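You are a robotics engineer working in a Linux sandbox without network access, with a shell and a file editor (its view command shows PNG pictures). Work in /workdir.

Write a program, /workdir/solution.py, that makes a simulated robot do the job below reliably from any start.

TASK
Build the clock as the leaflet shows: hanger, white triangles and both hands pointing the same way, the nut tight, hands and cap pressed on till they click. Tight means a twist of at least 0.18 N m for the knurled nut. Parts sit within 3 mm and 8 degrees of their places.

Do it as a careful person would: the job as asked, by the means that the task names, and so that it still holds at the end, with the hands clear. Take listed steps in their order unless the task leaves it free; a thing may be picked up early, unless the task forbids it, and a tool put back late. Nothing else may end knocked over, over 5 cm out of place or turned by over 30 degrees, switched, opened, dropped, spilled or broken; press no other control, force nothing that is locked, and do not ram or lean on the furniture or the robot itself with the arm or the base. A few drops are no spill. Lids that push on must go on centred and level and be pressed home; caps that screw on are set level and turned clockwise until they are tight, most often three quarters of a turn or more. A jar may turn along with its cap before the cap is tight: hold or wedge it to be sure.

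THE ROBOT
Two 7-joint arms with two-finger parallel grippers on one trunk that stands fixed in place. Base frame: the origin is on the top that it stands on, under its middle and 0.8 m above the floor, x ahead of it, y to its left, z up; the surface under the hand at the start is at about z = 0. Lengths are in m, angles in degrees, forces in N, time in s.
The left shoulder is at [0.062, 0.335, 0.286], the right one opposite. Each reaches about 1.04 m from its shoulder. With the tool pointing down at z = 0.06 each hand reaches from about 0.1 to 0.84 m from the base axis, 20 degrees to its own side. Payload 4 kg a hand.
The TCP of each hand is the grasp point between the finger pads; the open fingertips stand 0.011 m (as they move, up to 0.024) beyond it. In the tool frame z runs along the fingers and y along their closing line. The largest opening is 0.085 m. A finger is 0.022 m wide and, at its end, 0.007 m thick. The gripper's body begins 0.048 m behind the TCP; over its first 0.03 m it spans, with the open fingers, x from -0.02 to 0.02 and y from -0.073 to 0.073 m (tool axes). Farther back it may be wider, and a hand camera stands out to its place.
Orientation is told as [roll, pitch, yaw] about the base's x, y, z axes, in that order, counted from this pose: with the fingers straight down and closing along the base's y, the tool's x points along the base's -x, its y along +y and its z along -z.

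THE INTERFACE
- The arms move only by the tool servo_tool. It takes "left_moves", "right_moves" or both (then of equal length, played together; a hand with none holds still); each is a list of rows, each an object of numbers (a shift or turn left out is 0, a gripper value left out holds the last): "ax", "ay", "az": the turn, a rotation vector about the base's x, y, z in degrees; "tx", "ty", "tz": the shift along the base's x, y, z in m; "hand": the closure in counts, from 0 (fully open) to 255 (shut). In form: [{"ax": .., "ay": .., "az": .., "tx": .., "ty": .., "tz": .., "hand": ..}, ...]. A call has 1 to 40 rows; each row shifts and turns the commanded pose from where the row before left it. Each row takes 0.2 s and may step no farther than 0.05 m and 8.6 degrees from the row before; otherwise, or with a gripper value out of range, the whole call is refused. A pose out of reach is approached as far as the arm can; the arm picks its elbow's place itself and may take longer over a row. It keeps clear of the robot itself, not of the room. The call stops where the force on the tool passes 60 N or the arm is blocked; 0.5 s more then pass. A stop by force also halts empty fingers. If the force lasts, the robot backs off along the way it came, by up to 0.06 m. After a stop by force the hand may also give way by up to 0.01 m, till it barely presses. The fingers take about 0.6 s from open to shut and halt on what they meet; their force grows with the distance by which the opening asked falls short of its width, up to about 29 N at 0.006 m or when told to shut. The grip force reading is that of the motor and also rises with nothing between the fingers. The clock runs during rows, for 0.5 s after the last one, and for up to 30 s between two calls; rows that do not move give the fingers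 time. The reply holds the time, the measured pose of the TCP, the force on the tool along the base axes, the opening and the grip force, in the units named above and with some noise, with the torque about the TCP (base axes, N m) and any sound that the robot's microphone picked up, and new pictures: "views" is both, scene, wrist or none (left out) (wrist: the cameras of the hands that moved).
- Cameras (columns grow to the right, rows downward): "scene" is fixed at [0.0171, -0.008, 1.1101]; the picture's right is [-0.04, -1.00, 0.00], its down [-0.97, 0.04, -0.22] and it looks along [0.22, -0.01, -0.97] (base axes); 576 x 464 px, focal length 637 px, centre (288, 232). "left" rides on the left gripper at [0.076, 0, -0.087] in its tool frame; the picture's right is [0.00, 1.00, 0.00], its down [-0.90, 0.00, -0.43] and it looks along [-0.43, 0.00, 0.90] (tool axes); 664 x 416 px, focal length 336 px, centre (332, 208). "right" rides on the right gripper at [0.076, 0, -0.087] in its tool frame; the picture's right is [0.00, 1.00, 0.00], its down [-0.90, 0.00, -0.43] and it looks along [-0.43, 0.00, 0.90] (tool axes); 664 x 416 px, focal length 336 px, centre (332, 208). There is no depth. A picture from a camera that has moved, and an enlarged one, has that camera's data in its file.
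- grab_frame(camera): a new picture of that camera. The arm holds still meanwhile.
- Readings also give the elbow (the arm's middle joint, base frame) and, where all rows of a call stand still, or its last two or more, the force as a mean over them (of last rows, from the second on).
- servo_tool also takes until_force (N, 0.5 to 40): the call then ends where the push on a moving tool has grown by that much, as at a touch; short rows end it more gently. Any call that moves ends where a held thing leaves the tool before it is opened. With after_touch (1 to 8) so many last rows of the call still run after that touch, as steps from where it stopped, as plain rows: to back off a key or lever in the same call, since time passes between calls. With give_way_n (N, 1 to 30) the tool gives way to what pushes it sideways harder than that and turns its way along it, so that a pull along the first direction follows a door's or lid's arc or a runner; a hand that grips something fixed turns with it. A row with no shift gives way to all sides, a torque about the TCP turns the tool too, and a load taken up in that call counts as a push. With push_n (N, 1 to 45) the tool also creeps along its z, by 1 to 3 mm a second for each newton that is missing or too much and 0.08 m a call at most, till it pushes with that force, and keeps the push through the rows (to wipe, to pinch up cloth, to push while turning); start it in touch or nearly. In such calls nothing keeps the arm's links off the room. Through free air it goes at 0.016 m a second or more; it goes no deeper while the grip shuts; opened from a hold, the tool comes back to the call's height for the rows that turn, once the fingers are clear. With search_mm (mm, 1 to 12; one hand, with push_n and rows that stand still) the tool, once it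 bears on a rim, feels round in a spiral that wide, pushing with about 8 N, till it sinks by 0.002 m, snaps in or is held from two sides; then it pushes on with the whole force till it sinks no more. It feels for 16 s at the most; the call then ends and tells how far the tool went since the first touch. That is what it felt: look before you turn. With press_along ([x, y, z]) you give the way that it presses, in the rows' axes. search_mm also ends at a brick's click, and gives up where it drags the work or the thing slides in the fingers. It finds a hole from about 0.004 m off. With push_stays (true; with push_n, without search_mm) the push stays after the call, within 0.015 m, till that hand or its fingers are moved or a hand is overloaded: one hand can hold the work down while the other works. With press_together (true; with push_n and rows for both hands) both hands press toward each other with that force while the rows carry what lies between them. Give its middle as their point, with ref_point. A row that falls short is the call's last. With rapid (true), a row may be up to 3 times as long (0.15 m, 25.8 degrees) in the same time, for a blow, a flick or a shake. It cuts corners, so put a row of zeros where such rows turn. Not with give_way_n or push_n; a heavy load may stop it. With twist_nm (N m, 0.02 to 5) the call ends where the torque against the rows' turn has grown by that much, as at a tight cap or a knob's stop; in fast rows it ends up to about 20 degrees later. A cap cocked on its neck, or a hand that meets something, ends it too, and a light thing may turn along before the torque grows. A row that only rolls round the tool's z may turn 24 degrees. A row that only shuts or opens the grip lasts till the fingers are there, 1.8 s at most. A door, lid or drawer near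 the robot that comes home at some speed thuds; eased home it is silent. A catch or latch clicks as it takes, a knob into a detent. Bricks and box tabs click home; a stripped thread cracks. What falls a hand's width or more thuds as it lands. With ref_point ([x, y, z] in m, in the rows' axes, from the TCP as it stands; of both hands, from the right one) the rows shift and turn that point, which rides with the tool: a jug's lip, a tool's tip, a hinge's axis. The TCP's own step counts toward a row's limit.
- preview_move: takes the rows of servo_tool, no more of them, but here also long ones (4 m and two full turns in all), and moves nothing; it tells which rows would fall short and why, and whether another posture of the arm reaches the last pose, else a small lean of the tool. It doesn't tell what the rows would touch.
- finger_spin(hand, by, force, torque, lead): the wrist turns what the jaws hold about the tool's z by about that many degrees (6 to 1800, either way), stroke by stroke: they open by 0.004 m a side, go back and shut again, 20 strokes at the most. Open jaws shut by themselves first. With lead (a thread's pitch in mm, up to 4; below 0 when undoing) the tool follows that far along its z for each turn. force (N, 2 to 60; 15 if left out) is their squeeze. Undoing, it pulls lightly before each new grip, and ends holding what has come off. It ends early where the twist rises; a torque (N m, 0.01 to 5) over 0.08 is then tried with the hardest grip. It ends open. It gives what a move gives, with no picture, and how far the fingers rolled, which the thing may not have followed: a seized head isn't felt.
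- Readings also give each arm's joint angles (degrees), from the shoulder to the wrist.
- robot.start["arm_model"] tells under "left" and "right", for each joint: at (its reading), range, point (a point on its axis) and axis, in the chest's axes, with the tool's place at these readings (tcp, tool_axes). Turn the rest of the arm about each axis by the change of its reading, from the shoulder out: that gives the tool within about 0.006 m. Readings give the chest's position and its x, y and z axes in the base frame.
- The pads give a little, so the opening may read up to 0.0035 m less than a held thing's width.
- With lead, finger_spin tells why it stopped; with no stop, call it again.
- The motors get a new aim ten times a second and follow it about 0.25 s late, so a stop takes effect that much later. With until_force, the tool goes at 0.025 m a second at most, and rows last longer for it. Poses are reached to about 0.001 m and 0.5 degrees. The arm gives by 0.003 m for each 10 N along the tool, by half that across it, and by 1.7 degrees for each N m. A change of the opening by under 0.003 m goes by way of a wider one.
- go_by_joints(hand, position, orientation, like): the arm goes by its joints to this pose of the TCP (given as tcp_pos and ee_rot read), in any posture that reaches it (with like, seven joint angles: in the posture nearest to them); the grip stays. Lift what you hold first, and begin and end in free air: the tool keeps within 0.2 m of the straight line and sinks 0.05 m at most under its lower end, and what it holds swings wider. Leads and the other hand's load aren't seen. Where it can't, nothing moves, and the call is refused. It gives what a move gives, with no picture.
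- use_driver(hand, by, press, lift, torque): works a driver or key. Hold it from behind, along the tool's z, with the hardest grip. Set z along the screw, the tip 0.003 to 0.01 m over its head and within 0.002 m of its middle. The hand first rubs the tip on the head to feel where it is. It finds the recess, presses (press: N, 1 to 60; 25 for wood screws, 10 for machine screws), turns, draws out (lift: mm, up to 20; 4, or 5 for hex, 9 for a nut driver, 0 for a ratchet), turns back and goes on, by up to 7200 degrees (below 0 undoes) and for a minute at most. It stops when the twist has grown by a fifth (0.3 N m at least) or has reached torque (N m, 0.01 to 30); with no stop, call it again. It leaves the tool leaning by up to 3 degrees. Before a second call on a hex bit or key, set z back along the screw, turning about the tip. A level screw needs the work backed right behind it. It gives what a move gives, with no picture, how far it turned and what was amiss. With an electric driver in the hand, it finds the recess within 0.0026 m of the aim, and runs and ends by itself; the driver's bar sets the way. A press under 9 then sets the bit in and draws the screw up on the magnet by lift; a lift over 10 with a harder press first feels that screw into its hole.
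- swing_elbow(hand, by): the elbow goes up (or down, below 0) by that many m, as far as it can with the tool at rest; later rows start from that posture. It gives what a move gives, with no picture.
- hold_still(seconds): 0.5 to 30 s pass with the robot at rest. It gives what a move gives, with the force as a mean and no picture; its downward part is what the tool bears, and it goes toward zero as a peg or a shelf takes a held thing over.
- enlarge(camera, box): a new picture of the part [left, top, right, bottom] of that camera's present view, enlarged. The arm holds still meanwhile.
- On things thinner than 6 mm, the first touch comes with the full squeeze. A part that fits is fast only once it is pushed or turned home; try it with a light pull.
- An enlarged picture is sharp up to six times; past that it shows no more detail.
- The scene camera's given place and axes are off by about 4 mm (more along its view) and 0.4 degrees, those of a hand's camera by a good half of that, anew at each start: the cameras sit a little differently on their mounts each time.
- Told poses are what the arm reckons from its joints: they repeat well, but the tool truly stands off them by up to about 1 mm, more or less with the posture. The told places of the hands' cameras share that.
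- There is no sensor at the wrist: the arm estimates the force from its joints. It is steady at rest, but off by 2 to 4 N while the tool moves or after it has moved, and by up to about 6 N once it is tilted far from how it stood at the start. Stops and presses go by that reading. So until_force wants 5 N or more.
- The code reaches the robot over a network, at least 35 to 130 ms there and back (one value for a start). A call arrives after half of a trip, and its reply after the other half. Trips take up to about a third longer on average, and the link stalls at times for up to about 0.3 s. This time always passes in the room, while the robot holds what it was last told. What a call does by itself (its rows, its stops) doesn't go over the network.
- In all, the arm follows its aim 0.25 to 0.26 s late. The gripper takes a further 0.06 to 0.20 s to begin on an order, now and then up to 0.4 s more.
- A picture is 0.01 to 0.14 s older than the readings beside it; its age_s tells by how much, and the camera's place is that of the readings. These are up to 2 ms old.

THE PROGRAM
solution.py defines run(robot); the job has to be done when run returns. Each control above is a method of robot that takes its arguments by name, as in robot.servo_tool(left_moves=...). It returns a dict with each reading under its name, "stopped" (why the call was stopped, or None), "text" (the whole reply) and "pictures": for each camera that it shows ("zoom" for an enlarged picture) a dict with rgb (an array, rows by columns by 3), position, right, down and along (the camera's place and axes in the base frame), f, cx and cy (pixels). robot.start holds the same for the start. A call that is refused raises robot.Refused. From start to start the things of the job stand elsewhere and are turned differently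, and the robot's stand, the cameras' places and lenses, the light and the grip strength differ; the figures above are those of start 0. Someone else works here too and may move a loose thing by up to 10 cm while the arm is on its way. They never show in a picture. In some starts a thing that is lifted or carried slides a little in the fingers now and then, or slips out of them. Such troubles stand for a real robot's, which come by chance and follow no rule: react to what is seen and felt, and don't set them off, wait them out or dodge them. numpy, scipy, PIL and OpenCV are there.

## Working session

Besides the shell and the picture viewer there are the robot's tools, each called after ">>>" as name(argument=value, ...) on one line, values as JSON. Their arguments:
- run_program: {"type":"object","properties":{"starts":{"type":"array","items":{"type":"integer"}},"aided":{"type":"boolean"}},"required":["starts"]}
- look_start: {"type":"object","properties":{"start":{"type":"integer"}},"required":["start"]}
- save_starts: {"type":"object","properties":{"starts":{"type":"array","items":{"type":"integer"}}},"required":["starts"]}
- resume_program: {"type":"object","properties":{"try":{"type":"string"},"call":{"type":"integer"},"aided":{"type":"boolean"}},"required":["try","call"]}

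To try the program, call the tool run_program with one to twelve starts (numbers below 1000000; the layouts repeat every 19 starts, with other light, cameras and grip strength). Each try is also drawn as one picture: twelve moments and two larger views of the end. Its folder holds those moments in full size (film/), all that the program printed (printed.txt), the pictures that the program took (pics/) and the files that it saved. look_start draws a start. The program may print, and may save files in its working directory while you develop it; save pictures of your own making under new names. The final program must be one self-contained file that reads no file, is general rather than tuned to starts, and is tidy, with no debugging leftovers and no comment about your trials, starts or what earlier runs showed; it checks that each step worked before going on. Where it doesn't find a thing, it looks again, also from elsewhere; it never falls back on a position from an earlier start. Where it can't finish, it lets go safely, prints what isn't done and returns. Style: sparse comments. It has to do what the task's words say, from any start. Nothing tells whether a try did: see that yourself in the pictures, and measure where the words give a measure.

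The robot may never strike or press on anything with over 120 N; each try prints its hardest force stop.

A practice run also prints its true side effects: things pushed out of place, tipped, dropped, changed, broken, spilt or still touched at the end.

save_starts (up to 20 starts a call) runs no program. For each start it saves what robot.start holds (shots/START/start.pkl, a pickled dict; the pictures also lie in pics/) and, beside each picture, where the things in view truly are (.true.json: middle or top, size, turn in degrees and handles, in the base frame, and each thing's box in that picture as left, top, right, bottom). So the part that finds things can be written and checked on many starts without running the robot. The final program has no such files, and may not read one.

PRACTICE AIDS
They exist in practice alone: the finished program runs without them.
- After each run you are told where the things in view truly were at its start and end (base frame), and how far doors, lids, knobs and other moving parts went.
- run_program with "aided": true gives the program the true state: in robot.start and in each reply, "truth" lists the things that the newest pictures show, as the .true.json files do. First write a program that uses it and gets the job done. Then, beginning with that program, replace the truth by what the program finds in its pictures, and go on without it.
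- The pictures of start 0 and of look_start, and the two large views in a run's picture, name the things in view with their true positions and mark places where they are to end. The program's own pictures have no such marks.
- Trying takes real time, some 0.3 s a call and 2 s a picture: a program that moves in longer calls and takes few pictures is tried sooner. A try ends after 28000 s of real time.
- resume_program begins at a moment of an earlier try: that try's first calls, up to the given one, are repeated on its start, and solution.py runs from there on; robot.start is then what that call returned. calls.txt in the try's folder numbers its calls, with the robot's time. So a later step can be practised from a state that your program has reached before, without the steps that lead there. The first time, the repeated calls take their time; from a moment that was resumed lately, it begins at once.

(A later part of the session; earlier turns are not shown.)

```bash
cd /workdir && cat src/d_bench.py
```

```text
# ---------------------------------------------------------------- what stands on the bench

@dataclass
class Solid:
    """A box, or if round an upright oval cylinder."""
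    pose: Pose
    half: np.ndarray
    round: bool = False

    def distance(self, points):
        local = np.abs(self.pose.local(points))
        over = local - self.half
        if self.round:
            k, slope = (np.hypot(*(local[:, :2] / self.half[:2] ** n).T) + 1e-9 for n in (1, 2))
            over = np.c_[k * (k - 1) / slope, over[:, 2]]
        return np.linalg.norm(np.maximum(over, 0), axis=1) + np.minimum(over.max(1), 0)

    def screens(self, eye, points):
        """For each point, whether the solid stands between it and an eye."""
        start = self.pose.local(eye) / self.half
        ways = self.pose.local(points) / self.half - start + 1e-12
        one, other = (-1 - start) / ways, (1 - start) / ways
        near, far = np.minimum(one, other).max(1).clip(min=0), np.maximum(one, other).min(1).clip(max=1)
        closest = np.clip(-ways[:, :2] @ start[:2] / np.sum(ways[:, :2] ** 2, 1), near, far)
        inside = np.hypot(*(start[:2] + closest[:, None] * ways[:, :2]).T) < 1
        return (near < far) & (inside | (not self.round))


def block(frame, x, y, half_x, half_y, bottom, top, round=False):
    return Solid(frame @ Pose(vec(x, y, (bottom + top) / 2)), vec(half_x, half_y, (top - bottom) / 2), round)


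def distance(solids, points):
    return np.min([s.distance(points) for s in solids] + [np.ones(len(points))], 0)


def screened(solids, eye, points):
    return np.any([s.screens(eye, points) for s in solids], 0)


BASE = Pose(np.zeros(3))
TABLE = block(BASE, 0, 0, 2, 2, -1, 0)
MAST = [block(BASE, 0, 0, .053, .053, 0, .09, True), block(BASE, -.01, 0, .087, .036, .075, .11),
        block(BASE, .012, 0, .035, .035, 0, 1.2, True)]
BODY = MAST + [block(BASE, .06, y, .066, .066, 0, .6, True) for y in (-.33, .33)]


@dataclass(eq=False)
class Part:
    kind: Kind
    pose: Pose
    support: float = 1.0
    placed: bool = False
    views: list = field(default_factory=list)

    middle = property(lambda self: self.pose(self.kind.middle))
    points = property(lambda self: self.pose(self.kind.points))
    top = property(lambda self: self.points[self.points[:, 2] > self.middle[2] - .001])
    trust = property(lambda self: self.support + self.placed + (.1 if self.views[1:] else -.15 * self.pose.leans))

    def solids(self):
        kind, spare = self.kind, .001 if self.placed else .003
        r = kind.width / 2 + spare
        solids = [block(self.pose, 0, 0, r, r, 0, kind.height, True)]
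        if kind.length:
            solids.append(block(self.pose, kind.length / 2, 0, kind.length / 2, .012 if kind is HANGER else .006, 0, .002))
        return solids


class Clutter:
    """Cups, pots and tools beside the board: space is free where some picture shows bare table behind it."""
    CORNER, CELL, SIZE = vec(.14, -.6, .004), .006, (76, 200, 16)

    def __init__(self):
        self.seen, self.free = np.zeros((2, *self.SIZE), bool)
        self.room = np.ones(self.SIZE, np.float32)

    def carve(self, view, board):
        cells = self.CORNER + self.CELL * np.moveaxis(np.indices(self.SIZE), 0, -1).reshape(-1, 3)
        bare = cv2.morphologyEx(view.colours['table'].astype(np.uint8), cv2.MORPH_OPEN, np.ones((3, 3), np.uint8))
        bare = cv2.morphologyEx(bare, cv2.MORPH_CLOSE, cv2.getStructuringElement(cv2.MORPH_ELLIPSE, (19, 19)))
        pixels = view.project(cells)
        x, y, _ = board.pose.local(cells).T
        shown = view.shows(pixels) & (board.distance(cells * (1, 1, 0)) > .004) & ((x < 0) | (np.abs(y) > .24))
        u, v = pixels[shown].astype(int).T
        self.seen.flat[shown] = True
        self.free.flat[np.flatnonzero(shown)[bare[v, u] > 0]] = True
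        solid = np.logical_and.accumulate(self.seen & ~self.free, 2)
        self.room = (ndimage.distance_transform_edt(~solid) * self.CELL).astype(np.float32)

    def distance(self, points):
        cells = (points - self.CORNER) / self.CELL
        inside = np.clip(cells, 0, np.array(self.SIZE) - 1)
        return self.room[tuple(np.round(inside).astype(int).T)] + self.CELL * np.linalg.norm(cells - inside, axis=1)


class Bench:
    """The kit's board and all that is known to lie about; frame is the foot of the movement's shaft."""

    def __init__(self, frame):
        self.frame = frame
        self.face = frame @ Pose(vec(.065, .2, FACE_BOTTOM))
        self.clutter = Clutter()
        self.parts = [Part(kind, frame @ Pose(vec(x, y, BLOCK_TOP), turn(Z, 90)))
                      for kind, x, y in ((HANGER, .118, -.058), (RUBBER, -.118, .08), (STEEL, -.118, .015))]

    board = property(lambda self: block(self.frame, 0, .05, .155, .26, -.01, BOARD_TOP))
    leaflet = property(lambda self: block(self.frame @ Pose(vec(.16, .06, 0), turn(Y, 23)), .08, 0, .08, .22, 0, .295))

    def seat(self, z):
        return self.frame @ Pose(z * Z)

    def floors(self):
        """Surfaces whose height is known well, so that fingertips may come close."""
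        return [TABLE, self.board] + [block(self.frame, *b, 0, BLOCK_TOP) for b in (
            (.118, -.035, .007, .03), (-.118, .08, .012, .014), (-.118, .015, .007, .013))]

    def fixtures(self, face=None):
        f, face = self.frame, face or self.face
        return [block(f, 0, 0, .041, .063, 0, MOVEMENT_TOP), block(f, 0, 0, .004, .004, 0, .103, True),
                *(block(f, .0235, y, .0045, .0015, 0, .057) for y in (-.014, .014)),
                *(block(f, 0, y, .041, .006, 0, FACE_BOTTOM) for y in (-.057, .057)),
                *(block(f, x, -.175, .008, .008, 0, .019, True) for x in (-.06, -.01, .04, .09)),
                block(f, .065, .2, .028, .048, 0, FACE_BOTTOM), block(face, 0, 0, .072, .105, 0, .006, True)]

    def walls(self, face=None):
        """All that stands firm, with the parts that are in their places."""
        stacked = [s for part in self.parts if part.placed for s in part.solids()]
        return [*self.fixtures(face), *stacked, self.leaflet, *BODY]

    def things(self, but=None, face=None):
        loose = [part for part in self.parts if part is not but and not part.placed]
        return self.walls(face) + [s for part in loose for s in part.solids()]

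    def sees(self, eye, part):
        """The share of a part's upper side that nothing firm hides from an eye."""
        return 1 - screened(self.walls(), eye, part.top + .003 * unit(eye - part.middle)).mean()

    def lay(self, eye, kind, pose):
        """The nearest pose on the line of sight at which the part bears on something, or None."""
        points, ray = pose(kind.points), unit(pose(kind.middle) - eye)
        low = points[points[:, 2].argmin()]
        feet = low[None] if pose.leans else pose(kind.middle + np.outer((0, kind.length / 2), X))
        feet[:, 2] = low[2]
        firm = [(s.pose.p[2] + s.half[2], s) for s in self.floors() + self.walls() if s.pose.tilt < 1]
        for z, solid in sorted(firm, key=lambda level: abs(level[0] - low[2])):
            shift = ray * (z - low[2]) / ray[2]
            higher = [s for top, s in firm if top > z + .001 and s.half[0] > .005]
            if solid.distance(feet + shift).min() < .003 and distance(higher, points + shift).min() > -.003:
                return Pose(pose.p + shift, pose.R)

    def on_shaft(self, p):
        return norm((p - self.frame.p)[:2]) < .008

    def loose(self, kind):
        return [part for part in self.parts if part.kind is kind and not part.placed]

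    def could_lie_at(self, p):
        x, y, _ = self.frame.local(p)
        return -.04 < p[0] and abs(p[1]) < .52 and x < (.175 if abs(y - .06) < .21 else .24)

    def could_rest(self, part):
        """Whether a part seen at this pose would lie on something, and not inside it."""
        points = part.points
        if part.kind.thin:
            points = points[points[:, 2] > points[:, 2].mean() - .001]
        room = distance(self.floors() + self.things(part), points).min()
        return distance(self.floors() + self.fixtures() + MAST, part.middle[None])[0] > -.0045 and room < .006

    def free_spots(self, size):
        """Level places with room round them, clear of the face both before and after it is fitted."""
        spots = self.frame(np.array([(x, y, BOARD_TOP) for x in np.arange(-.12, .121, .02)
                                     for y in np.arange(-.18, .281, .02)]))
        solids = self.things() + self.floors()[2:] + [block(pose, 0, 0, .085, .118, -.1, .1, True)
                                                      for pose in (self.seat(0), self.face)]
        room = distance(solids, spots + .005 * Z)
        return [(spot, r) for spot, r in zip(spots, room) if r > size]


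# ---------------------------------------------------------------- choosing a grip

@dataclass
class Grasp:
    arm: Arm
    pose: Pose
    opening: float
    direct: bool
    strikes: int
    cost: float

    def back(self, by):
        return self.pose.p - by * self.pose.R[:, 2]

    @property
    def hover(self):
        return self.back(float(np.clip((.115 - self.pose.p[2]) / -self.pose.R[2, 2], .09, .18)))


def effort(arm, p, R):
    """The cost of bringing an arm to a pose, and the joint angles there."""
    options = [(strain + np.abs(q - arm.q)[:6].max() / 200 + abs(q[6] - arm.q[6]) / 500, q)
               for strain, q in arm.postures(p, R)]
    return min(options, key=lambda o: o[0], default=(math.inf, None))


def crowding(bench, solids, pose, opening, spared):
    """The cost of having the hand at a pose: infinite if it would touch a known thing, high if near the clutter."""
    points, room = gripper(opening)
    points, spare = pose(points), 1
    for solid in solids:
        spare = min(spare, (solid.distance(points) - room).min())
        if spare < -.002:
            return math.inf
    if (distance(bench.floors(), points) - room).min() < 0:
        return math.inf
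    away = np.linalg.norm(points - spared, axis=1) > .022
    clutter = (bench.clutter.distance(points) - room)[away].min()
    return np.interp(spare, (-.002, -.0002, 0, .002, .01), (16, 9, 2.2, .8, 0)) + 6 * np.clip(1 - clutter / .012, 0, 1.5)


def plan_grasp(bench, arms, part, goal=None, shunned=(), face=None, present=None):
    """The best way to take a part. A direct grip runs along its axis, fit for assembly; any other is for moving it.
    present: a grasp that a hand already stands ready for."""
    kind, pose = part.kind, part.pose
    centre = pose(vec(.004 * (kind is HANGER), 0, np.mean(kind.grip)))
    solids = sorted((s.distance(centre[None])[0], i, s) for i, s in enumerate(bench.things(part, face)))
    solids = [s for far, _, s in solids if far < (.36 if s.pose.p[2] > .04 else .12)]
    ways = []
    for spin in range(0, 360, 180 if kind is HANGER else 10):
        leans = range(-165, 181, 15) if spin % 20 == 0 or pose.tilt > 10 else ()
        for lean, roll in [(a, b) for a in (0, 9, -9) for b in (0, 5, -5)] + [(a, 0) for a in leans if a]:
            R = pose.R @ tool(spin, lean) @ turn(X, roll)
            slant, askew = angle(-R[:, 2], Z), abs(R[2, 1])
            cost = slant / 60 + 3 * askew + abs(math.sin(math.radians(spin))) * bool(kind.length)
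            cost += .6 * (kind in (HOUR, MINUTE) and not 90 < spin < 270)
            cost += abs(lean) / 12 if abs(lean) < 10 else 4 + max(abs(lean) - 60, 0) / 20 + abs(lean) / 100
            cost += abs(roll) / 8 + .6 * (present is not None and norm(turn_between(present.pose.R, R)) > 4)
            if slant <= 71 and askew < (.8 if abs(lean) < 10 else .3):
                ways.append((cost, spin, abs(lean) < 10, R))
    failures = {arm: [g.pose.R for g in shunned if g.arm is arm and norm(g.pose.p - centre) < .045] for arm in arms}
    best = None
    for cost, spin, direct, R in sorted(ways, key=lambda w: w[0]):
        if best and cost > best.cost:
            break
        strikes = {arm: sum(norm(turn_between(R, bad)) < 25 for bad in failures[arm]) for arm in arms}
        able = [arm for arm in arms if strikes[arm] < 2 and arm.postures(centre - .02 * R[:, 2], R)
                and (not (direct and goal and kind.length) or arm.postures(goal.p + .03 * Z, goal.R @ tool(spin)))]
        grip = able and fit_fingers(bench, solids, kind, centre, R, direct)
        if not grip:
            continue
        extra, tool_pose, opening = grip
        for arm in able:
            grasp = Grasp(arm, tool_pose, opening, direct, strikes[arm], cost + extra + len(failures[arm]) / 2)
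            hidden = [1 - bench.sees(p + R @ arm.bracket.p, part) for p in (grasp.hover, grasp.back(.035))]
            grasp.cost += effort(arm, grasp.hover, R)[0] + .4 * arm.parked + max(-.8 * arm.side * centre[1], 0)
            grasp.cost += 1.5 * sum(hidden)
            if grasp.cost < (best.cost if best else math.inf):
                best = grasp
    return best


def fit_fingers(bench, solids, kind, centre, R, direct):
    """Where on the pads the part should lie so that the hand clears everything: a cost, the tool's pose, the opening."""
    way_out = distance(solids, np.linspace(centre, centre - .07 * R[:, 2], 8))
    if not bench.on_shaft(centre) and way_out.min() < min(kind.width / 2, .007, way_out[0] - .001):
        return None
    deepest = np.mean(kind.grip) - kind.tips if direct else .005
    shallowest = deepest - min(.0039, kind.grip[1] - kind.tips - .0011) if direct else .0015
    floors, best = bench.floors(), None
    for extra, spare in ((0, .013), (.7, .007)):
        opening = round(kind.width + spare, 4)
        corners = np.array([(x, side * (gap / 2 + y), tip_length(gap)) for x in np.linspace(-.011, .011, 9)
                            for side in (1, -1) for y in (0, .007) for gap in (kind.width, opening)])
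        for x in (0, .003, -.003, .006, -.006) + (.0085, -.0085) * (not direct):
            if best and best[0] < extra + abs(x) * 130:
                continue
            poses = [(h, Pose(centre - R @ vec(x, 0, tip_length(kind.width) - h), R))
                     for h in np.linspace(deepest, shallowest, 5)]
            poses = [(h, pose) for h, pose in poses if distance(floors, pose(corners)).min() > .0007]
            for h, pose in poses[::2] if direct else poses[:1]:
                crowded = crowding(bench, solids, pose, opening, centre)
                cost = extra + abs(x) * 130 + (deepest - h) * (900 if kind is STEEL else 250) + crowded
                if cost < (best[0] if best else math.inf):
                    best = cost, pose, opening
                if crowded < 3:
                    break
    return best


def plan_set_down(bench, arm, kind, held, tried):
    """The tool's pose for letting go of a part on a free spot, as near to upright as the hand can turn it."""
    opening = round(kind.width + .008, 4)
    points = gripper(opening)[0]
    stable = (0, 47, 90) if kind is STUD else (0, 90)
    ways = []
    for lean in np.arange(-44, 68, .5):
        R = tool(0, lean)
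        tilt = angle(R @ held.axis, Z)
        foot, hand = (held(kind.points) @ R[2]).min(), ((points @ R[2]) - gripper(opening)[1]).min()
        drop = max(0, foot - hand)
        touchy = 6 if kind is STUD and tilt < 20 else 1
        cost = tilt / 45 + touchy * (min(abs(tilt - s) for s in stable) / 10 + drop / .004)
        ways.append((cost, lean, min(foot, hand)))
    _, lean, low = min(ways)
    options = []
    for spot, room in bench.free_spots(.02):
        for yaw in range(0, 360, 30):
            R = tool(yaw, lean)
            p = at_height(spot - R @ held(kind.middle), spot[2] - low)
            cost = norm(p - arm.p) * 3 + 40 * max(0, .05 - room) + angle(R[:, 0], arm.R[:, 0]) / 200
            options.append((cost + sum(norm(p - q) < .04 for q in tried), p, R))
    solids, best = bench.things(), (math.inf, None)
    for cost, p, R in sorted(options, key=lambda o: o[0]):
        if cost > best[0]:
            break
        part = Pose(p, R)(held(kind.points))
        on_board = bench.board.distance(part * (1, 1, 0) + (BOARD_TOP - .008) * Z).max() < -.005
        if on_board and distance(solids + bench.floors()[2:], part).min() > .008 and arm.postures(p, R):
            cost += effort(arm, p + .1 * Z, R)[0] + crowding(bench, solids, Pose(p + .001 * Z, R), opening, p)
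            best = min(best, (cost, Pose(p, R)), key=lambda b: b[0])
    return best[1]
```

```bash
cd /workdir && cat src/a_base.py src/b_kit.py
```

```text
"""Builds the poured-paint clock of the leaflet with two arms and their hand cameras."""
import copy
import math
import re
from collections import namedtuple
from contextlib import suppress
from dataclasses import dataclass, field
from functools import cache, cached_property
from itertools import product

import cv2
import numpy as np
from scipy import ndimage
from scipy.optimize import least_squares
from scipy.spatial.transform import Rotation

X, Y, Z = np.eye(3)
DOWN = np.diag([-1.0, 1.0, -1.0])


class Failed(Exception):
    """A step could not be done."""


# ---------------------------------------------------------------- geometry

def vec(*values):
    return np.array(values, float)


def norm(v):
    return float(np.linalg.norm(v))


def unit(v):
    return v / max(norm(v), 1e-12)


def wrap(degrees):
    return (degrees + 180) % 360 - 180


def turn(axis, degrees=1.0):
    return cv2.Rodrigues(np.asarray(axis, float) * math.radians(degrees))[0]


def turn_between(R0, R1):
    return Rotation.from_matrix(R1 @ R0.T).as_rotvec(degrees=True)


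def heading(v):
    return math.degrees(math.atan2(v[1], v[0]))


def angle(u, v):
    return math.degrees(math.atan2(norm(np.cross(u, v)), u @ v))


def align(u, v):
    """The shortest turn that takes direction u to direction v."""
    axis = np.cross(u, v)
    return turn(unit(axis) if norm(axis) > 1e-9 else X, angle(u, v))


def tool(yaw, lean=0.0):
    """Fingers down. A positive lean tips the tool about its closing line so that its camera rises."""
    return turn(Z, yaw) @ turn(Y, lean) @ DOWN


def angles_of(R):
    return Rotation.from_matrix(R @ DOWN).as_euler('xyz', degrees=True).tolist()


def at_height(p, z):
    return vec(p[0], p[1], z)


def tip_length(gap):
    """How far the fingertips stand beyond the TCP."""
    return float(np.interp(gap, [0, .015, .022, .035, .045, .065, .085],
                           [.0235, .0239, .0237, .0227, .0213, .0172, .0105]))


def counts(gap):
    return round(float(np.interp(gap, [0, .0045, .0154, .0221, .032, .0451, .0653, .0851],
                                 [255, 240, 210, 190, 160, 120, 60, 0])))



# ---------------------------------------------------------------- the kit

BOARD_TOP, BLOCK_TOP, MOVEMENT_TOP, FACE_BOTTOM, FACE_TOP = .009, .017, .053, .059, .065
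BUSH_TOP, HOUR_SHAFT_TOP, SHAFT_TOP = .0773, .089, .103


@dataclass(eq=False)
class Kind:
    """A sort of part. Its origin is the bottom of its axis, and a blade or strap runs along its x."""
    name: str
    shape: Shape
    colours: tuple
    area: tuple  # of its patch of colour, mm2
    width: float
    height: float
    grip: tuple  # the heights between which the pads can take it
    tips: float  # the height that the fingertips go down to
    length: float = 0.0
    two_sided: bool = False
    squeeze: float = .007
    bore: Shape = None

    middle = property(lambda self: self.height / 2 * Z)
    thin = property(lambda self: self.height < .005)
    size = property(lambda self: max(self.width / 2, self.height / 2, self.length))

    def plainest(self, pose):
        """Of the poses that look the same, the one that is turned least."""
        if self.two_sided and pose.tilt > 90:
            pose = pose @ Pose(self.height * Z, turn(X, 180))
        return pose if self.length else Pose(pose.p, align(Z, pose.axis))

    @cached_property
    def points(self):
        turned = [np.c_[oval(r, r, n=12), np.full(12, z)] for r, z in self.shape.profile]
        flat = self.shape.lines[::4, :3]
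        return np.concatenate([*turned, flat, flat * (1, 1, 0)])


def clock_hand(bore, root, knee, wide, tip):
    blade = plate([(0, -root), (knee, -wide), (tip, 0), (knee, wide), (0, root)], 0, 2)
    return Shape([(7.35, 0), (7.5, 9.5), (7.2, 10)], bore, [blade], rims=[(7.35, 0), (7.35, 10)])


HANGER = Kind('hanger', Shape(outlines=[outline([(-11.7, -11.8), (57.7, -11.8), (57.7, 11.8), (-11.7, 11.8)], 2),
                                        outline(oval(4.75, 4.75), 2), outline(oval(5.3, 5.3, (46, 0)), 2)]),
              ('grey',), (700, 2300), .024, .002, (0, .002), -.002, .058, True, bore=Shape([(11.7, 0), (11.7, 2)], 4.75, rims=[]))
EYE, ENDS = Shape(outlines=[outline(oval(5, 5), 2)]), (Pose(0 * X), Pose(.046 * X, turn(Z, 180)))
RUBBER = Kind('rubber washer', Shape([(16.85, 0), (16.85, 4)], 4.6),
              ('red',), (350, 1400), .034, .004, (0, .004), -.0005, 0, True, .0045,
              Shape([(16.85, 0), (16.85, 4)], 4.6, rims=[]))
STEEL = Kind('steel washer', Shape([(10.7, 0), (10.7, 2)], rims=[(10.7, 2), (4.8, 2)]),
             ('grey',), (130, 600), .022, .002, (0, .002), -.003, 0, True, .004)
NUT = Kind('knurled nut', Shape([(12.55, 0), (12.7, 9)], 4.45),
           ('gold', 'white'), (60, 1000), .025, .009, (0, .009), .0015, two_sided=True)
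STUD = Kind('stud', Shape([(1.5, 0), (2.5, 2), (2.5, 6), (7, 6), (7, 14.6), (5.6, 16)]),
            ('grey', 'white'), (70, 420), .014, .016, (.006, .0146), .0075)
HOUR = Kind('hour hand', clock_hand(3.1, 2.05, 26.8, 5.9, 38),
            ('orange',), (70, 800), .015, .01, (0, .01), .003, .038)
MINUTE = Kind('minute hand', clock_hand(2, 2.8, 42, 4, 60),
              ('grey', 'white'), (110, 900), .015, .01, (0, .01), .003, .06)
CAP = Kind('cap', Shape([(6.5, 0), (6.5, 8), (5.2, 9.6), (3, 10.6), (0, 11)], rims=[(6.5, 0), (2, 0), (6.5, 5.1), (6.5, 8)]),
           ('gold',), (35, 330), .013, .011, (0, .008), .0015)
LOOSE = {NUT: 1, STUD: 4, HOUR: 1, MINUTE: 1, CAP: 1}

SHAFT = [(4, 0), (4, 24.3), (2.8, 24.3), (2.8, 34.9), (2.1, 36), (1.6, 36), (1.6, 48.9), (.9, 50)]
MOVEMENT = Shape(SHAFT, outlines=[outline([(11.2, y - 5.05), (25.2, y), (11.2, y + 5.05)], .2) for y in (-19.6, 19.6)])
STUD_HOLES = [vec(.058, 0, 0), vec(0, -.088, 0), vec(-.058, 0, 0), vec(0, .088, 0)]
HOLE = Shape(outlines=[outline(oval(2.8, 2.8, n=20), 6)])
FACE = Shape(outlines=[outline(oval(72, 105, n=96), 4, step=5), outline([(30, -8.2), (48.5, 0), (30, 8.2)], 6.2)]
             + [outline(oval(2.8, 2.8, hole[:2] * 1000, 12), 6) for hole in STUD_HOLES])


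def face_patch(hole):
    """The stud hole and the nearest stretch of the face's rim, with the hole as origin."""
    rim = outline(oval(72, 105, -1000 * hole[:2], 320), 4)
    return Shape(outlines=[rim[np.linalg.norm(rim[:, :2], axis=1) < .028], HOLE.lines, HOLE.lines])


def shaft_above(level, hub=False):
    """What still shows of the shaft when parts are stacked on it up to a height."""
    cut = (level - MOVEMENT_TOP) * 1000
    rest = [(r, z) for r, z in SHAFT if z > cut]
    return Shape([(rest[0][0], cut)] + rest, outlines=[outline(oval(7.35, 7.35), cut)] * hub, rims=rest)


def painted(view, kind):
    return np.any([view.colours[c] for c in kind.colours], 0)


def blobs(view, colours, area, extent, level, alone=0.0):
    """Places of the patches of a colour whose area (mm2) and extent (m) lie within bounds.
    alone: the share of a patch's surroundings that must be bare wood."""
    found = []
    for colour in colours:
        mask = (view.colours[colour] & (view.hidden == 0)).astype(np.uint8)
        mask = cv2.morphologyEx(mask, cv2.MORPH_OPEN, np.ones((2, 2), np.uint8))
        _, _, stats, centres = cv2.connectedComponentsWithStats(mask)
        for (_, _, w, h, count), centre in zip(stats[1:], centres[1:]):
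            p = view.on_level(centre, level)
            scale = view.scale(p)
            if area[0] < count * (1000 / scale) ** 2 < area[1] and extent[0] < max(w, h) / scale < extent[1]:
                ring = oval(.6 * w + .012 * scale, .6 * h + .012 * scale, centre)
                ring = ring[view.shows(ring)].astype(int)
                bare = view.colours['table'][ring[:, 1], ring[:, 0]].sum() / max(len(ring), 1)
                if bare >= alone:
                    found.append((-bare, len(found), p))
    return [p for *_, p in sorted(found)]


def leanings(kind):
    tilts = range(0, 61 if kind in (HANGER, STEEL) else 91 if kind.two_sided else 181, 15)
    rings = {tilt: max(1, round(20 * math.sin(math.radians(tilt)))) for tilt in tilts}
    return [turn(turn(Z, 360 * i / n) @ Y, tilt) for tilt, n in rings.items() for i in range(n)]


FREE, FROM_AFAR = (8, 8, 8, 20, 20, 10), (2.5, 2, 1.3, .9, .6, .4, .25, .25)


def unlike(things, degrees, pose=lambda thing: thing):
    """Leaves out each thing whose axis points nearly the same way as that of one before it."""
    kept = []
    for thing in things:
        if all(angle(pose(thing).axis, pose(other).axis) > degrees for other in kept):
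            kept.append(thing)
    return kept


def shaft_end(view, pose):
    """Of the hanger's two holes the smaller one goes over the shaft."""
    ends = [pose @ end for end in ENDS]
    holes = [view.match(EYE, end, .0008 * view.scale(end.p)) for end in ends]
    if not all(holes):
        return pose
    inward = [np.average(m.offsets, weights=m.strength + 1e-6) / view.scale(end.p) for m, end in zip(holes, ends)]
    return ends[np.argmax(inward)]


def identify(view, kind, middle, radius, last=None):
    """The likely poses, the best first, of a part whose middle or hub lies within radius of a place.
    last: how it lay before."""
    shape, own = kind.shape, painted(view, kind) & (view.hidden == 0)
    cover = COVER * (own - 1.0 * (view.colours['table'] & (view.hidden == 0))).astype(np.float32)

    def best(shape, poses, n, radius=radius, grain=.0005):
        return [pose for _, pose in sweep(view, shape, poses, radius, grain, cover)[:n]]

    poses = [Pose(middle - R @ kind.middle, R) for R in leanings(kind)]
    if kind is HANGER:
        flat = best(shape, [Pose(middle, turn(Z, a)) for a in range(0, 360, 6)], 2, grain=.001)
        sloping = best(shape, [Pose(middle, turn(Z, a) @ turn(axis, slope)) for a in range(0, 360, 8)
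                               for axis in (X, -X, Y, -Y) for slope in (20, 45)], 4, grain=.001)
        starts = [shaft_end(view, refine([view], shape, pose @ end, FREE, FROM_AFAR).pose)
                  for pose in flat + sloping for end in ENDS]
    else:
        starts = best(shape.body(), poses[:1], 1)
        starts += unlike(best(shape.body(), poses[1:], 200), 25)[:5 if kind.length else 24 if kind is CAP else 8]
        if kind.length:
            hubs = starts[:1] + [refine([view], shape.body(), pose, FREE).pose for pose in starts[1:]]
            hubs += [hub @ Pose(kind.height * Z, turn(X, 180)) for hub in hubs]
            spun = [[hub @ Pose(0 * Z, turn(Z, a)) for a in range(0, 360, 6)] for hub in hubs]
            starts = [pose for poses in spun for pose in best(shape, poses, 1, .002, .0009)]
    if last:
        starts += best(shape, [last], 1, .004)
    reaches = FROM_AFAR if kind.length else FROM_AFAR[2:]
    found = []
    for pose in starts:
        fit = refine([view], shape, pose, FREE, reaches)
        inside = (view.silhouette(shape, fit.pose, own.shape) > 0) & (view.hidden == 0)
        if own[inside].sum() > .35 * inside.sum():
            fit.gain += cover[inside].sum() * (1000 / view.scale(fit.pose.p)) ** 2
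            fit.gain *= 1 + (.25 if kind is STEEL else .08) * (not fit.pose.leans)
            found.append(Fit(kind.plainest(fit.pose), fit.support, fit.gain))
    return unlike(sorted(found, key=lambda fit: -fit.gain), 15, lambda fit: fit.pose)


def triangulate(view, earlier, shape, fit):
    """Fits a part to this picture and an earlier one, which settles how far off it is and which way it leans."""
    ray = unit(fit.pose.p - view.camera.p)
    poses = [Pose(fit.pose.p + by * ray, fit.pose.R) for by in np.arange(-.02, .021, .002)]
    fits = [refine([view, earlier], shape, start, FREE, FROM_AFAR[1:])
            for _, start in sweep(earlier, shape, poses, .001)[:3]]
    return max(fits, key=lambda f: f.gain, default=Fit(fit.pose))
```

```bash
cd /workdir && cat src/b_fit.py
```

```text
# ---------------------------------------------------------------- shapes, and finding them in pictures

@dataclass
class Pose:
    p: np.ndarray
    R: np.ndarray = field(default_factory=lambda: np.eye(3))

    axis = property(lambda self: self.R[:, 2])
    tilt = property(lambda self: angle(self.axis, Z))
    leans = property(lambda self: 10 < self.tilt < 170)
    yaw = property(lambda self: heading(self.R[:, 0]))

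    def __call__(self, points):
        return points @ self.R.T + self.p

    def __matmul__(self, other):
        return Pose(self(other.p), self.R @ other.R)

    def local(self, points):
        return (points - self.p) @ self.R

    def inverse(self):
        return Pose(-self.p @ self.R, self.R.T)

    def upright(self):
        return Pose(self.p, align(self.axis, Z) @ self.R)


def oval(a, b, centre=(0, 0), n=28):
    t = np.linspace(0, 2 * np.pi, n, endpoint=False)
    return np.c_[a * np.cos(t), b * np.sin(t)] + centre


def outline(corners, z, facing=None, step=1.5):
    """Edge samples along a counter-clockwise polygon (mm), as rows of place, span and two face normals."""
    corners = np.c_[corners, np.full(len(corners), z)]
    rows = []
    for a, b in zip(corners, np.roll(corners, -1, 0)):
        n = max(1, round(norm(b - a) / step))
        side = np.cross(unit(b - a), Z)
        faces = (Z, Z) if facing is None else (facing * Z, side)
        rows += [np.r_[(a + (b - a) * (i + .5) / n) / 1000, (b - a) / n / 1000, *faces] for i in range(n)]
    return np.array(rows)


def plate(corners, bottom, top, step=1.5):
    return np.r_[outline(corners, top, 1, step), outline(corners, bottom, -1, step)]


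class Shape:
    """A turned body, given as (radius, height) in mm from the bottom up, with a bore and flat outlines."""

    def __init__(self, profile=(), bore=0.0, outlines=(), rims=None):
        self.profile, self.bore = np.array(profile, float).reshape(-1, 2) / 1000, bore / 1000
        self.lines = np.concatenate([np.zeros((0, 12)), *outlines])
        rings = [np.c_[oval(r, r, n=20), np.full(20, z)] for r, z in self.profile]
        self.pieces = [np.r_[a, b] for a, b in zip(rings, rings[1:]) if b[0, 2] > a[0, 2]]
        self.pieces += [self.lines[:, :3]] * bool(outlines)
        rims = list(profile if rims is None else rims)
        rims += [(bore, profile[0][1]), (bore, profile[-1][1])] if bore else []
        self.rims = np.concatenate([np.zeros((0, 12))] + [
            outline(oval(r, r, n=max(14, round(4 * r))) / math.cos(math.pi / max(14, round(4 * r))), z, step=9)
            for r, z in rims if r > 0])

    def body(self):
        alone = copy.copy(self)
        alone.lines, alone.pieces = self.lines[:0], self.pieces[:len(self.pieces) - bool(len(self.lines))]
        return alone

    def edges(self, eye):
        """Places and spans of the edges that an eye at this place, in the shape's own axes, can see."""
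        to_eye = eye - self.lines[:, :3]
        facing = np.maximum(np.sum(to_eye * self.lines[:, 6:9], 1), np.sum(to_eye * self.lines[:, 9:], 1)) > 0
        rows = [self.lines[facing, :6], self.rims[:, :6]]
        if not len(self.profile):
            return rows[0][:, :3], rows[0][:, 3:]
        far = max(norm(eye[:2]), 1e-6)
        for (r0, z0), (r1, z1) in zip(self.profile, self.profile[1:]):
            cosine = (r0 + (eye[2] - z0) * (r1 - r0) / max(z1 - z0, 1e-9)) / far
            if z1 > z0 and abs(cosine) < 1:
                n = max(1, round((z1 - z0) / .0015))
                for a in math.atan2(eye[1], eye[0]) + vec(1, -1) * math.acos(cosine):
                    low, high = (vec(r * math.cos(a), r * math.sin(a), z) for r, z in ((r0, z0), (r1, z1)))
                    span = (high - low) / n
                    rows.append(np.c_[low + np.outer(np.arange(n) + .5, span), np.tile(span, (n, 1))])
        rows = np.concatenate(rows)
        ways = eye - rows[:, :3]
        ways /= np.linalg.norm(ways, axis=1, keepdims=True)
        steps = rows[:, None, :3] + ways[:, None] * MARCH[:, None]
        r, (radii, heights) = np.hypot(steps[..., 0], steps[..., 1]), self.profile.T
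        outer = np.minimum(np.interp(steps[..., 2] - 6e-5, heights, radii, 0, 0),
                           np.interp(steps[..., 2] + 6e-5, heights, radii, 0, 0))
        seen = ~((r < outer - 6e-5) & (r > self.bore + 6e-5)).any(1)
        return rows[seen, :3], rows[seen, 3:]


MARCH = np.geomspace(.0003, .05, 26)


class View:
    """A picture and its camera; mount is how the camera sits off its told place, in its own axes."""

    def __init__(self, picture, mount, ground=None):
        self.rgb, self.ground = picture['rgb'], ground
        self.f, self.centre = picture['f'], vec(picture['cx'], picture['cy']) - .5
        self.told = Pose(np.array(picture['position']), np.array([picture[k] for k in ('right', 'down', 'along')]).T)
        self.hidden = np.zeros(self.rgb.shape[:2], np.uint8)
        self.set_mount(mount)

    def set_mount(self, mount):
        self.camera = self.told @ Pose(mount[:3], turn(mount[3:]))

    def project(self, points):
        local = self.camera.local(points)
        return self.centre + self.f * local[..., :2] / np.maximum(local[..., 2:], 1e-3)

    def on_level(self, pixels, z):
        flat = (pixels - self.centre) / self.f
        rays = np.concatenate([flat, np.ones_like(flat[..., :1])], -1) @ self.camera.R.T
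        return self.camera.p + rays * (z - self.camera.p[2]) / np.minimum(rays[..., 2:], -.05)

    def scale(self, p):
        """Pixels to the metre at a place."""
        return self.f / max(self.camera.local(p)[2], .01)

    def shows(self, pixels, margin=3):
        h, w = self.hidden.shape
        u, v = np.clip(pixels, 0, (w - 1, h - 1)).astype(int).T
        return (u >= margin) & (u < w - margin) & (v >= margin) & (v < h - margin) & (self.hidden[v, u] == 0)

    def share(self, points):
        return self.shows(self.project(points)).mean()

    def hide(self, points):
        cv2.fillConvexPoly(self.hidden, cv2.convexHull(np.clip(self.project(points), -9999, 9999).astype(np.int32)), 1)

    def hide_behind(self, solids, level):
        """Leaves out the pixels where one of the solids stands before whatever lies at a height."""
        h, w = self.hidden.shape
        pixels = np.stack(np.meshgrid(np.arange(1, w + 1, 3), np.arange(1, h + 1, 3)), -1)
        behind = screened(solids, self.camera.p, self.on_level(pixels.reshape(-1, 2), level))
        self.hidden |= np.kron(behind.reshape(pixels.shape[:2]), np.ones((3, 3), np.uint8))[:h, :w]

    @cached_property
    def tones(self):
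        """Colours on a scale where an edge in shadow counts nearly as much as one in light."""
        return cv2.GaussianBlur(np.log(self.rgb.astype(np.float32) + 40), (0, 0), 1.0)

    @cached_property
    def tint(self):
        """How much redder and bluer than green each pixel is."""
        logs = np.log(cv2.GaussianBlur(self.rgb.astype(np.float32), (0, 0), .8) + 12)
        return logs[..., ::2] - logs[..., 1:2]

    @cached_property
    def table_tint(self):
        some = self.tint[:260:4, ::4].reshape(-1, 2)
        warmth = some[:, 0] - some[:, 1]
        return np.median(some[warmth > np.percentile(warmth, 70) - .15], 0)

    @cached_property
    def colours(self):
        red, blue = np.moveaxis(self.tint - (self.table_tint if self.ground is None else self.ground), -1, 0)
        light = self.rgb[..., 1] / np.median(self.rgb[:260:4, ::4, 1])
        grey = (blue - red > .22) & (blue < .5) & (red < .02) & (red > -.3)
        return {'white': grey & (light > 1.05), 'grey': grey & (light > .5),
                'gold': (blue < -.16) & (red < .22) & (red > -.2) & (red + .35 * blue < 0),
                'orange': (red > .17) & (blue < .02) & (red - blue > .28),
                'red': (red > .4) & (blue > -.1) & (blue < .35), 'dark': grey,
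                'table': (np.abs(red) < .11) & (np.abs(blue + .02) < .14) & (light > .3)}

    def sample(self, image, pixels):
        pixels = pixels.astype(np.float32)
        return cv2.remap(image, pixels[..., 0], pixels[..., 1], cv2.INTER_LINEAR, borderMode=cv2.BORDER_REPLICATE)

    def trace(self, shape, pose):
        """The shape's edges in this picture: its points, their pixels, directions and lengths in mm."""
        points, spans = shape.edges(pose.local(self.camera.p))
        pixels = self.project(pose(points))
        ways = self.project(pose(points + spans)) - pixels
        lengths = np.maximum(np.linalg.norm(ways, axis=1), 1e-6)
        return points, pixels, ways / lengths[:, None], 1000 * lengths / self.scale(pose.p)

    def silhouette(self, shape, pose, size, shrink=1.0, corner=0):
        mask = np.zeros(size, np.uint8)
        for piece in shape.pieces:
            pixels = np.clip((self.project(pose(piece)) + .5) * shrink - .5 - corner, -9999, 9999)
            cv2.fillConvexPoly(mask, cv2.convexHull(np.round(8 * pixels).astype(np.int32)), 1, shift=3)
        return mask

    def match(self, shape, pose, reach):
        """For each edge point the likeliest edge of the picture within reach pixels."""
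        points, pixels, ways, lengths = self.trace(shape, pose)
        keep = self.shows(pixels)
        if keep.sum() < 8:
            return None
        points, pixels, ways, lengths = points[keep], pixels[keep], ways[keep], lengths[keep]
        normals = ways[:, ::-1] * (1, -1)
        offsets = np.arange(-math.ceil(reach) - 2, math.ceil(reach) + 3)
        across = pixels[:, None] + normals[:, None] * offsets[:, None]
        strips = [self.sample(self.tones, across + ways[:, None] * k) for k in (-2, 0, 2)]
        mean = sum(strips) / 3
        slope = np.linalg.norm(mean[:, 2:] - mean[:, :-2], axis=2) / 2
        sideways = np.linalg.norm(strips[2] - strips[0], axis=2)[:, 1:-1] / 4
        before, here, after = slope[:, :-2], slope[:, 1:-1], slope[:, 2:]
        clear = np.maximum(here - 1.5 * sideways[:, 1:-1], 0) * (here >= np.maximum(before, after))
        at = offsets[2:-2] + np.clip((before - after) / np.minimum(2 * (before + after - 2 * here), -1e-9), -.5, .5)
        best = np.arange(len(points)), np.argmax(np.sqrt(clear) * np.exp(-(at / reach) ** 2), 1)
        strength = clear[best] ** 2 / (clear[best] ** 2 + FAINT_EDGE ** 2)
        return Match(points, normals, pixels + normals * at[best][:, None], at[best], strength, lengths)

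    def directions(self, shrink):
        """A shrunken picture of edge strength times (cos, sin) of twice the edge's angle."""
        small = cv2.resize(self.tones, None, fx=shrink, fy=shrink, interpolation=cv2.INTER_AREA)
        gx, gy = (cv2.Sobel(small, -1, dx, 1 - dx) / 8 for dx in (1, 0))
        doubled = np.dstack([(gx * gx - gy * gy).sum(2), (2 * gx * gy).sum(2)])
        doubled /= (gx * gx + gy * gy).sum(2)[..., None] + (2 * FAINT_EDGE) ** 2
        doubled[cv2.resize(self.hidden, small.shape[1::-1], interpolation=cv2.INTER_NEAREST) > 0] = 0
        return cv2.GaussianBlur(doubled, (0, 0), .8)


FAINT_EDGE, COVER = .008, .15
Match = namedtuple('Match', 'points normals targets offsets strength lengths')


@dataclass
class Fit:
    pose: Pose
    support: float = 0.0
    gain: float = -1e3


def sweep(view, shape, poses, radius, grain=.0005, cover=None):
    """Slides each pose over the picture, by up to radius; returns (score, pose) at the best shift of each.
    cover: for each pixel, what a square mm is worth if the shape covers it."""
    shrink = min(1.0, 1 / (grain * view.scale(poses[0].p)))
    cells_per_mm = view.scale(poses[0].p) * shrink / 1000
    field_ = view.directions(shrink)
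    if cover is not None:
        cover = cv2.resize(cover, field_.shape[1::-1], interpolation=cv2.INTER_AREA)
        near = cv2.dilate(np.clip(cover / COVER, 0, 1), np.ones((7, 7), np.uint8))
        field_ = np.dstack([field_ * (.3 + .7 * near[..., None]), cover / cells_per_mm ** 2]).astype(np.float32)
    n = math.ceil(1000 * radius * cells_per_mm)
    pad = n + 300
    field_ = cv2.copyMakeBorder(field_, pad, pad, pad, pad, cv2.BORDER_CONSTANT)
    found = []
    for pose in poses:
        _, pixels, ways, lengths = view.trace(shape, pose)
        cells = np.round((pixels + .5) * shrink - .5).astype(int) + pad
        keep = np.all((cells >= n) & (cells < np.array(field_.shape[1::-1]) - n), 1)
        if not keep.any():
            continue
        cells, (wx, wy), lengths = cells[keep], ways[keep].T, lengths[keep]
        low, high = cells.min(0), cells.max(0) + 1
        stencil = np.zeros((*(high - low)[::-1], field_.shape[2]), np.float32)
        np.add.at(stencil[..., :2], tuple((cells - low).T[::-1]),
                  np.c_[wy * wy - wx * wx, -2 * wx * wy] * lengths[:, None])
        if cover is not None:
            stencil[..., 2] = view.silhouette(shape, pose, stencil.shape[:2], shrink, low - pad)
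        scores = cv2.matchTemplate(field_[low[1] - n:high[1] + n, low[0] - n:high[0] + n], stencil, cv2.TM_CCORR)
        _, score, _, at = cv2.minMaxLoc(scores)
        shift = (np.array(at) - n) / shrink
        moved = view.on_level(view.project(pose.p) + shift, pose.p[2]) if radius else pose.p
        found.append((score - .25 * lengths.sum(), Pose(moved, pose.R)))
    return sorted(found, key=lambda f: -f[0])


def refine(views, shape, pose, leeway, reaches=(1.5, 1.0, .6, .4, .25, .25), frame=np.eye(3)):
    """Pulls the shape onto the pictures' edges. leeway: how free it is along (mm) and about (degrees) frame's axes."""
    spread = np.maximum(leeway, 1e-4) * np.repeat([.001, math.pi / 180], 3)
    basis = np.kron(np.eye(2), frame) * spread
    total = np.zeros(6)
    for reach in reaches:
        rows, errors, weights = [], [], []
        for view in views:
            pixels = max(2.0, reach * view.scale(pose.p) / 1000)
            m = view.match(shape, pose, pixels)
            if m is None:
                continue
            local = view.camera.local(pose(m.points))
            pull = np.c_[m.normals, -np.sum(m.normals * local[:, :2], 1) / local[:, 2]] * view.f / local[:, 2:]
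            pull = pull @ view.camera.R.T
            rows.append(np.c_[pull, np.cross(pose(m.points) - pose.p, pull)] @ basis / pixels)
            errors.append(m.offsets / pixels)
            weights.append(m.strength * m.lengths)
        if not rows:
            return Fit(pose)
        J, e, w = map(np.concatenate, (rows, errors, weights))
        step = np.zeros(6)
        for _ in range(4):
            weighted = J.T * (w / (1 + (2.5 * (e - J @ step)) ** 2) ** 2)
            step = np.linalg.solve(weighted @ J + np.eye(6), weighted @ e - total)
        total += step
        move = basis @ step
        pose = Pose(pose.p + move[:3], turn(np.degrees(move[3:])) @ pose.R)
    return rate(views, shape, pose)


def rate(views, shape, pose):
    """support: the share of the shape's edges that the pictures bear out.
    gain: the length of picture edge that the shape accounts for, less something for its edges that aren't there."""
    borne = length = gain = 0.0
    for view in views:
        pixels = max(1.5, .00025 * view.scale(pose.p))
        m = view.match(shape, pose, pixels)
        if m is not None:
            shares = m.strength * np.exp(-(m.offsets / pixels) ** 4)
            apart = (m.targets[:, None] - m.targets) * 1000 / view.scale(pose.p)
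            across = np.sum(apart * m.normals[:, None], 2)
            overlap = np.exp(-np.sum(apart ** 2, 2) / 4 - (across / .3) ** 2) @ m.lengths / 3.5
            gain += np.sum((shares - .4) * m.lengths / np.maximum(overlap, 1))
            borne += shares @ m.lengths
            length += m.lengths.sum()
    return Fit(pose, borne / length, gain) if length else Fit(pose)


def calibrate(views, shape, poses):
    """The camera's mount, and the upright shape's pose, that make the views agree. poses: its fit in each view."""
    matches = [view.match(shape, pose, 2.5) for view, pose in zip(views, poses)]
    start = Pose(at_height(np.mean([pose.p for pose in poses], 0), MOVEMENT_TOP), poses[0].upright().R)
    units = vec(.002, .002, .007, .2, .2, .2)

    def placed(x):
        return Pose(start.p + vec(x[6], x[7], 0) / 100, turn(Z, 5 * x[8]) @ start.R)

    def errors(x):
        found = [x]
        for view, m, sag in zip(views, matches, x[9:].reshape(-1, 3)):
            view.set_mount(x[:6] * units)
            across = np.sum((view.project(placed(x)(m.points) + sag * .0001) - m.targets) * m.normals, 1)
            found.append(across * m.strength * .5 / (1 + m.offsets ** 2))
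        return np.concatenate(found)

    x = least_squares(errors, np.zeros(9 + 3 * len(views)), method='lm').x
    errors(x)
    return x[:6] * units, placed(x)
```

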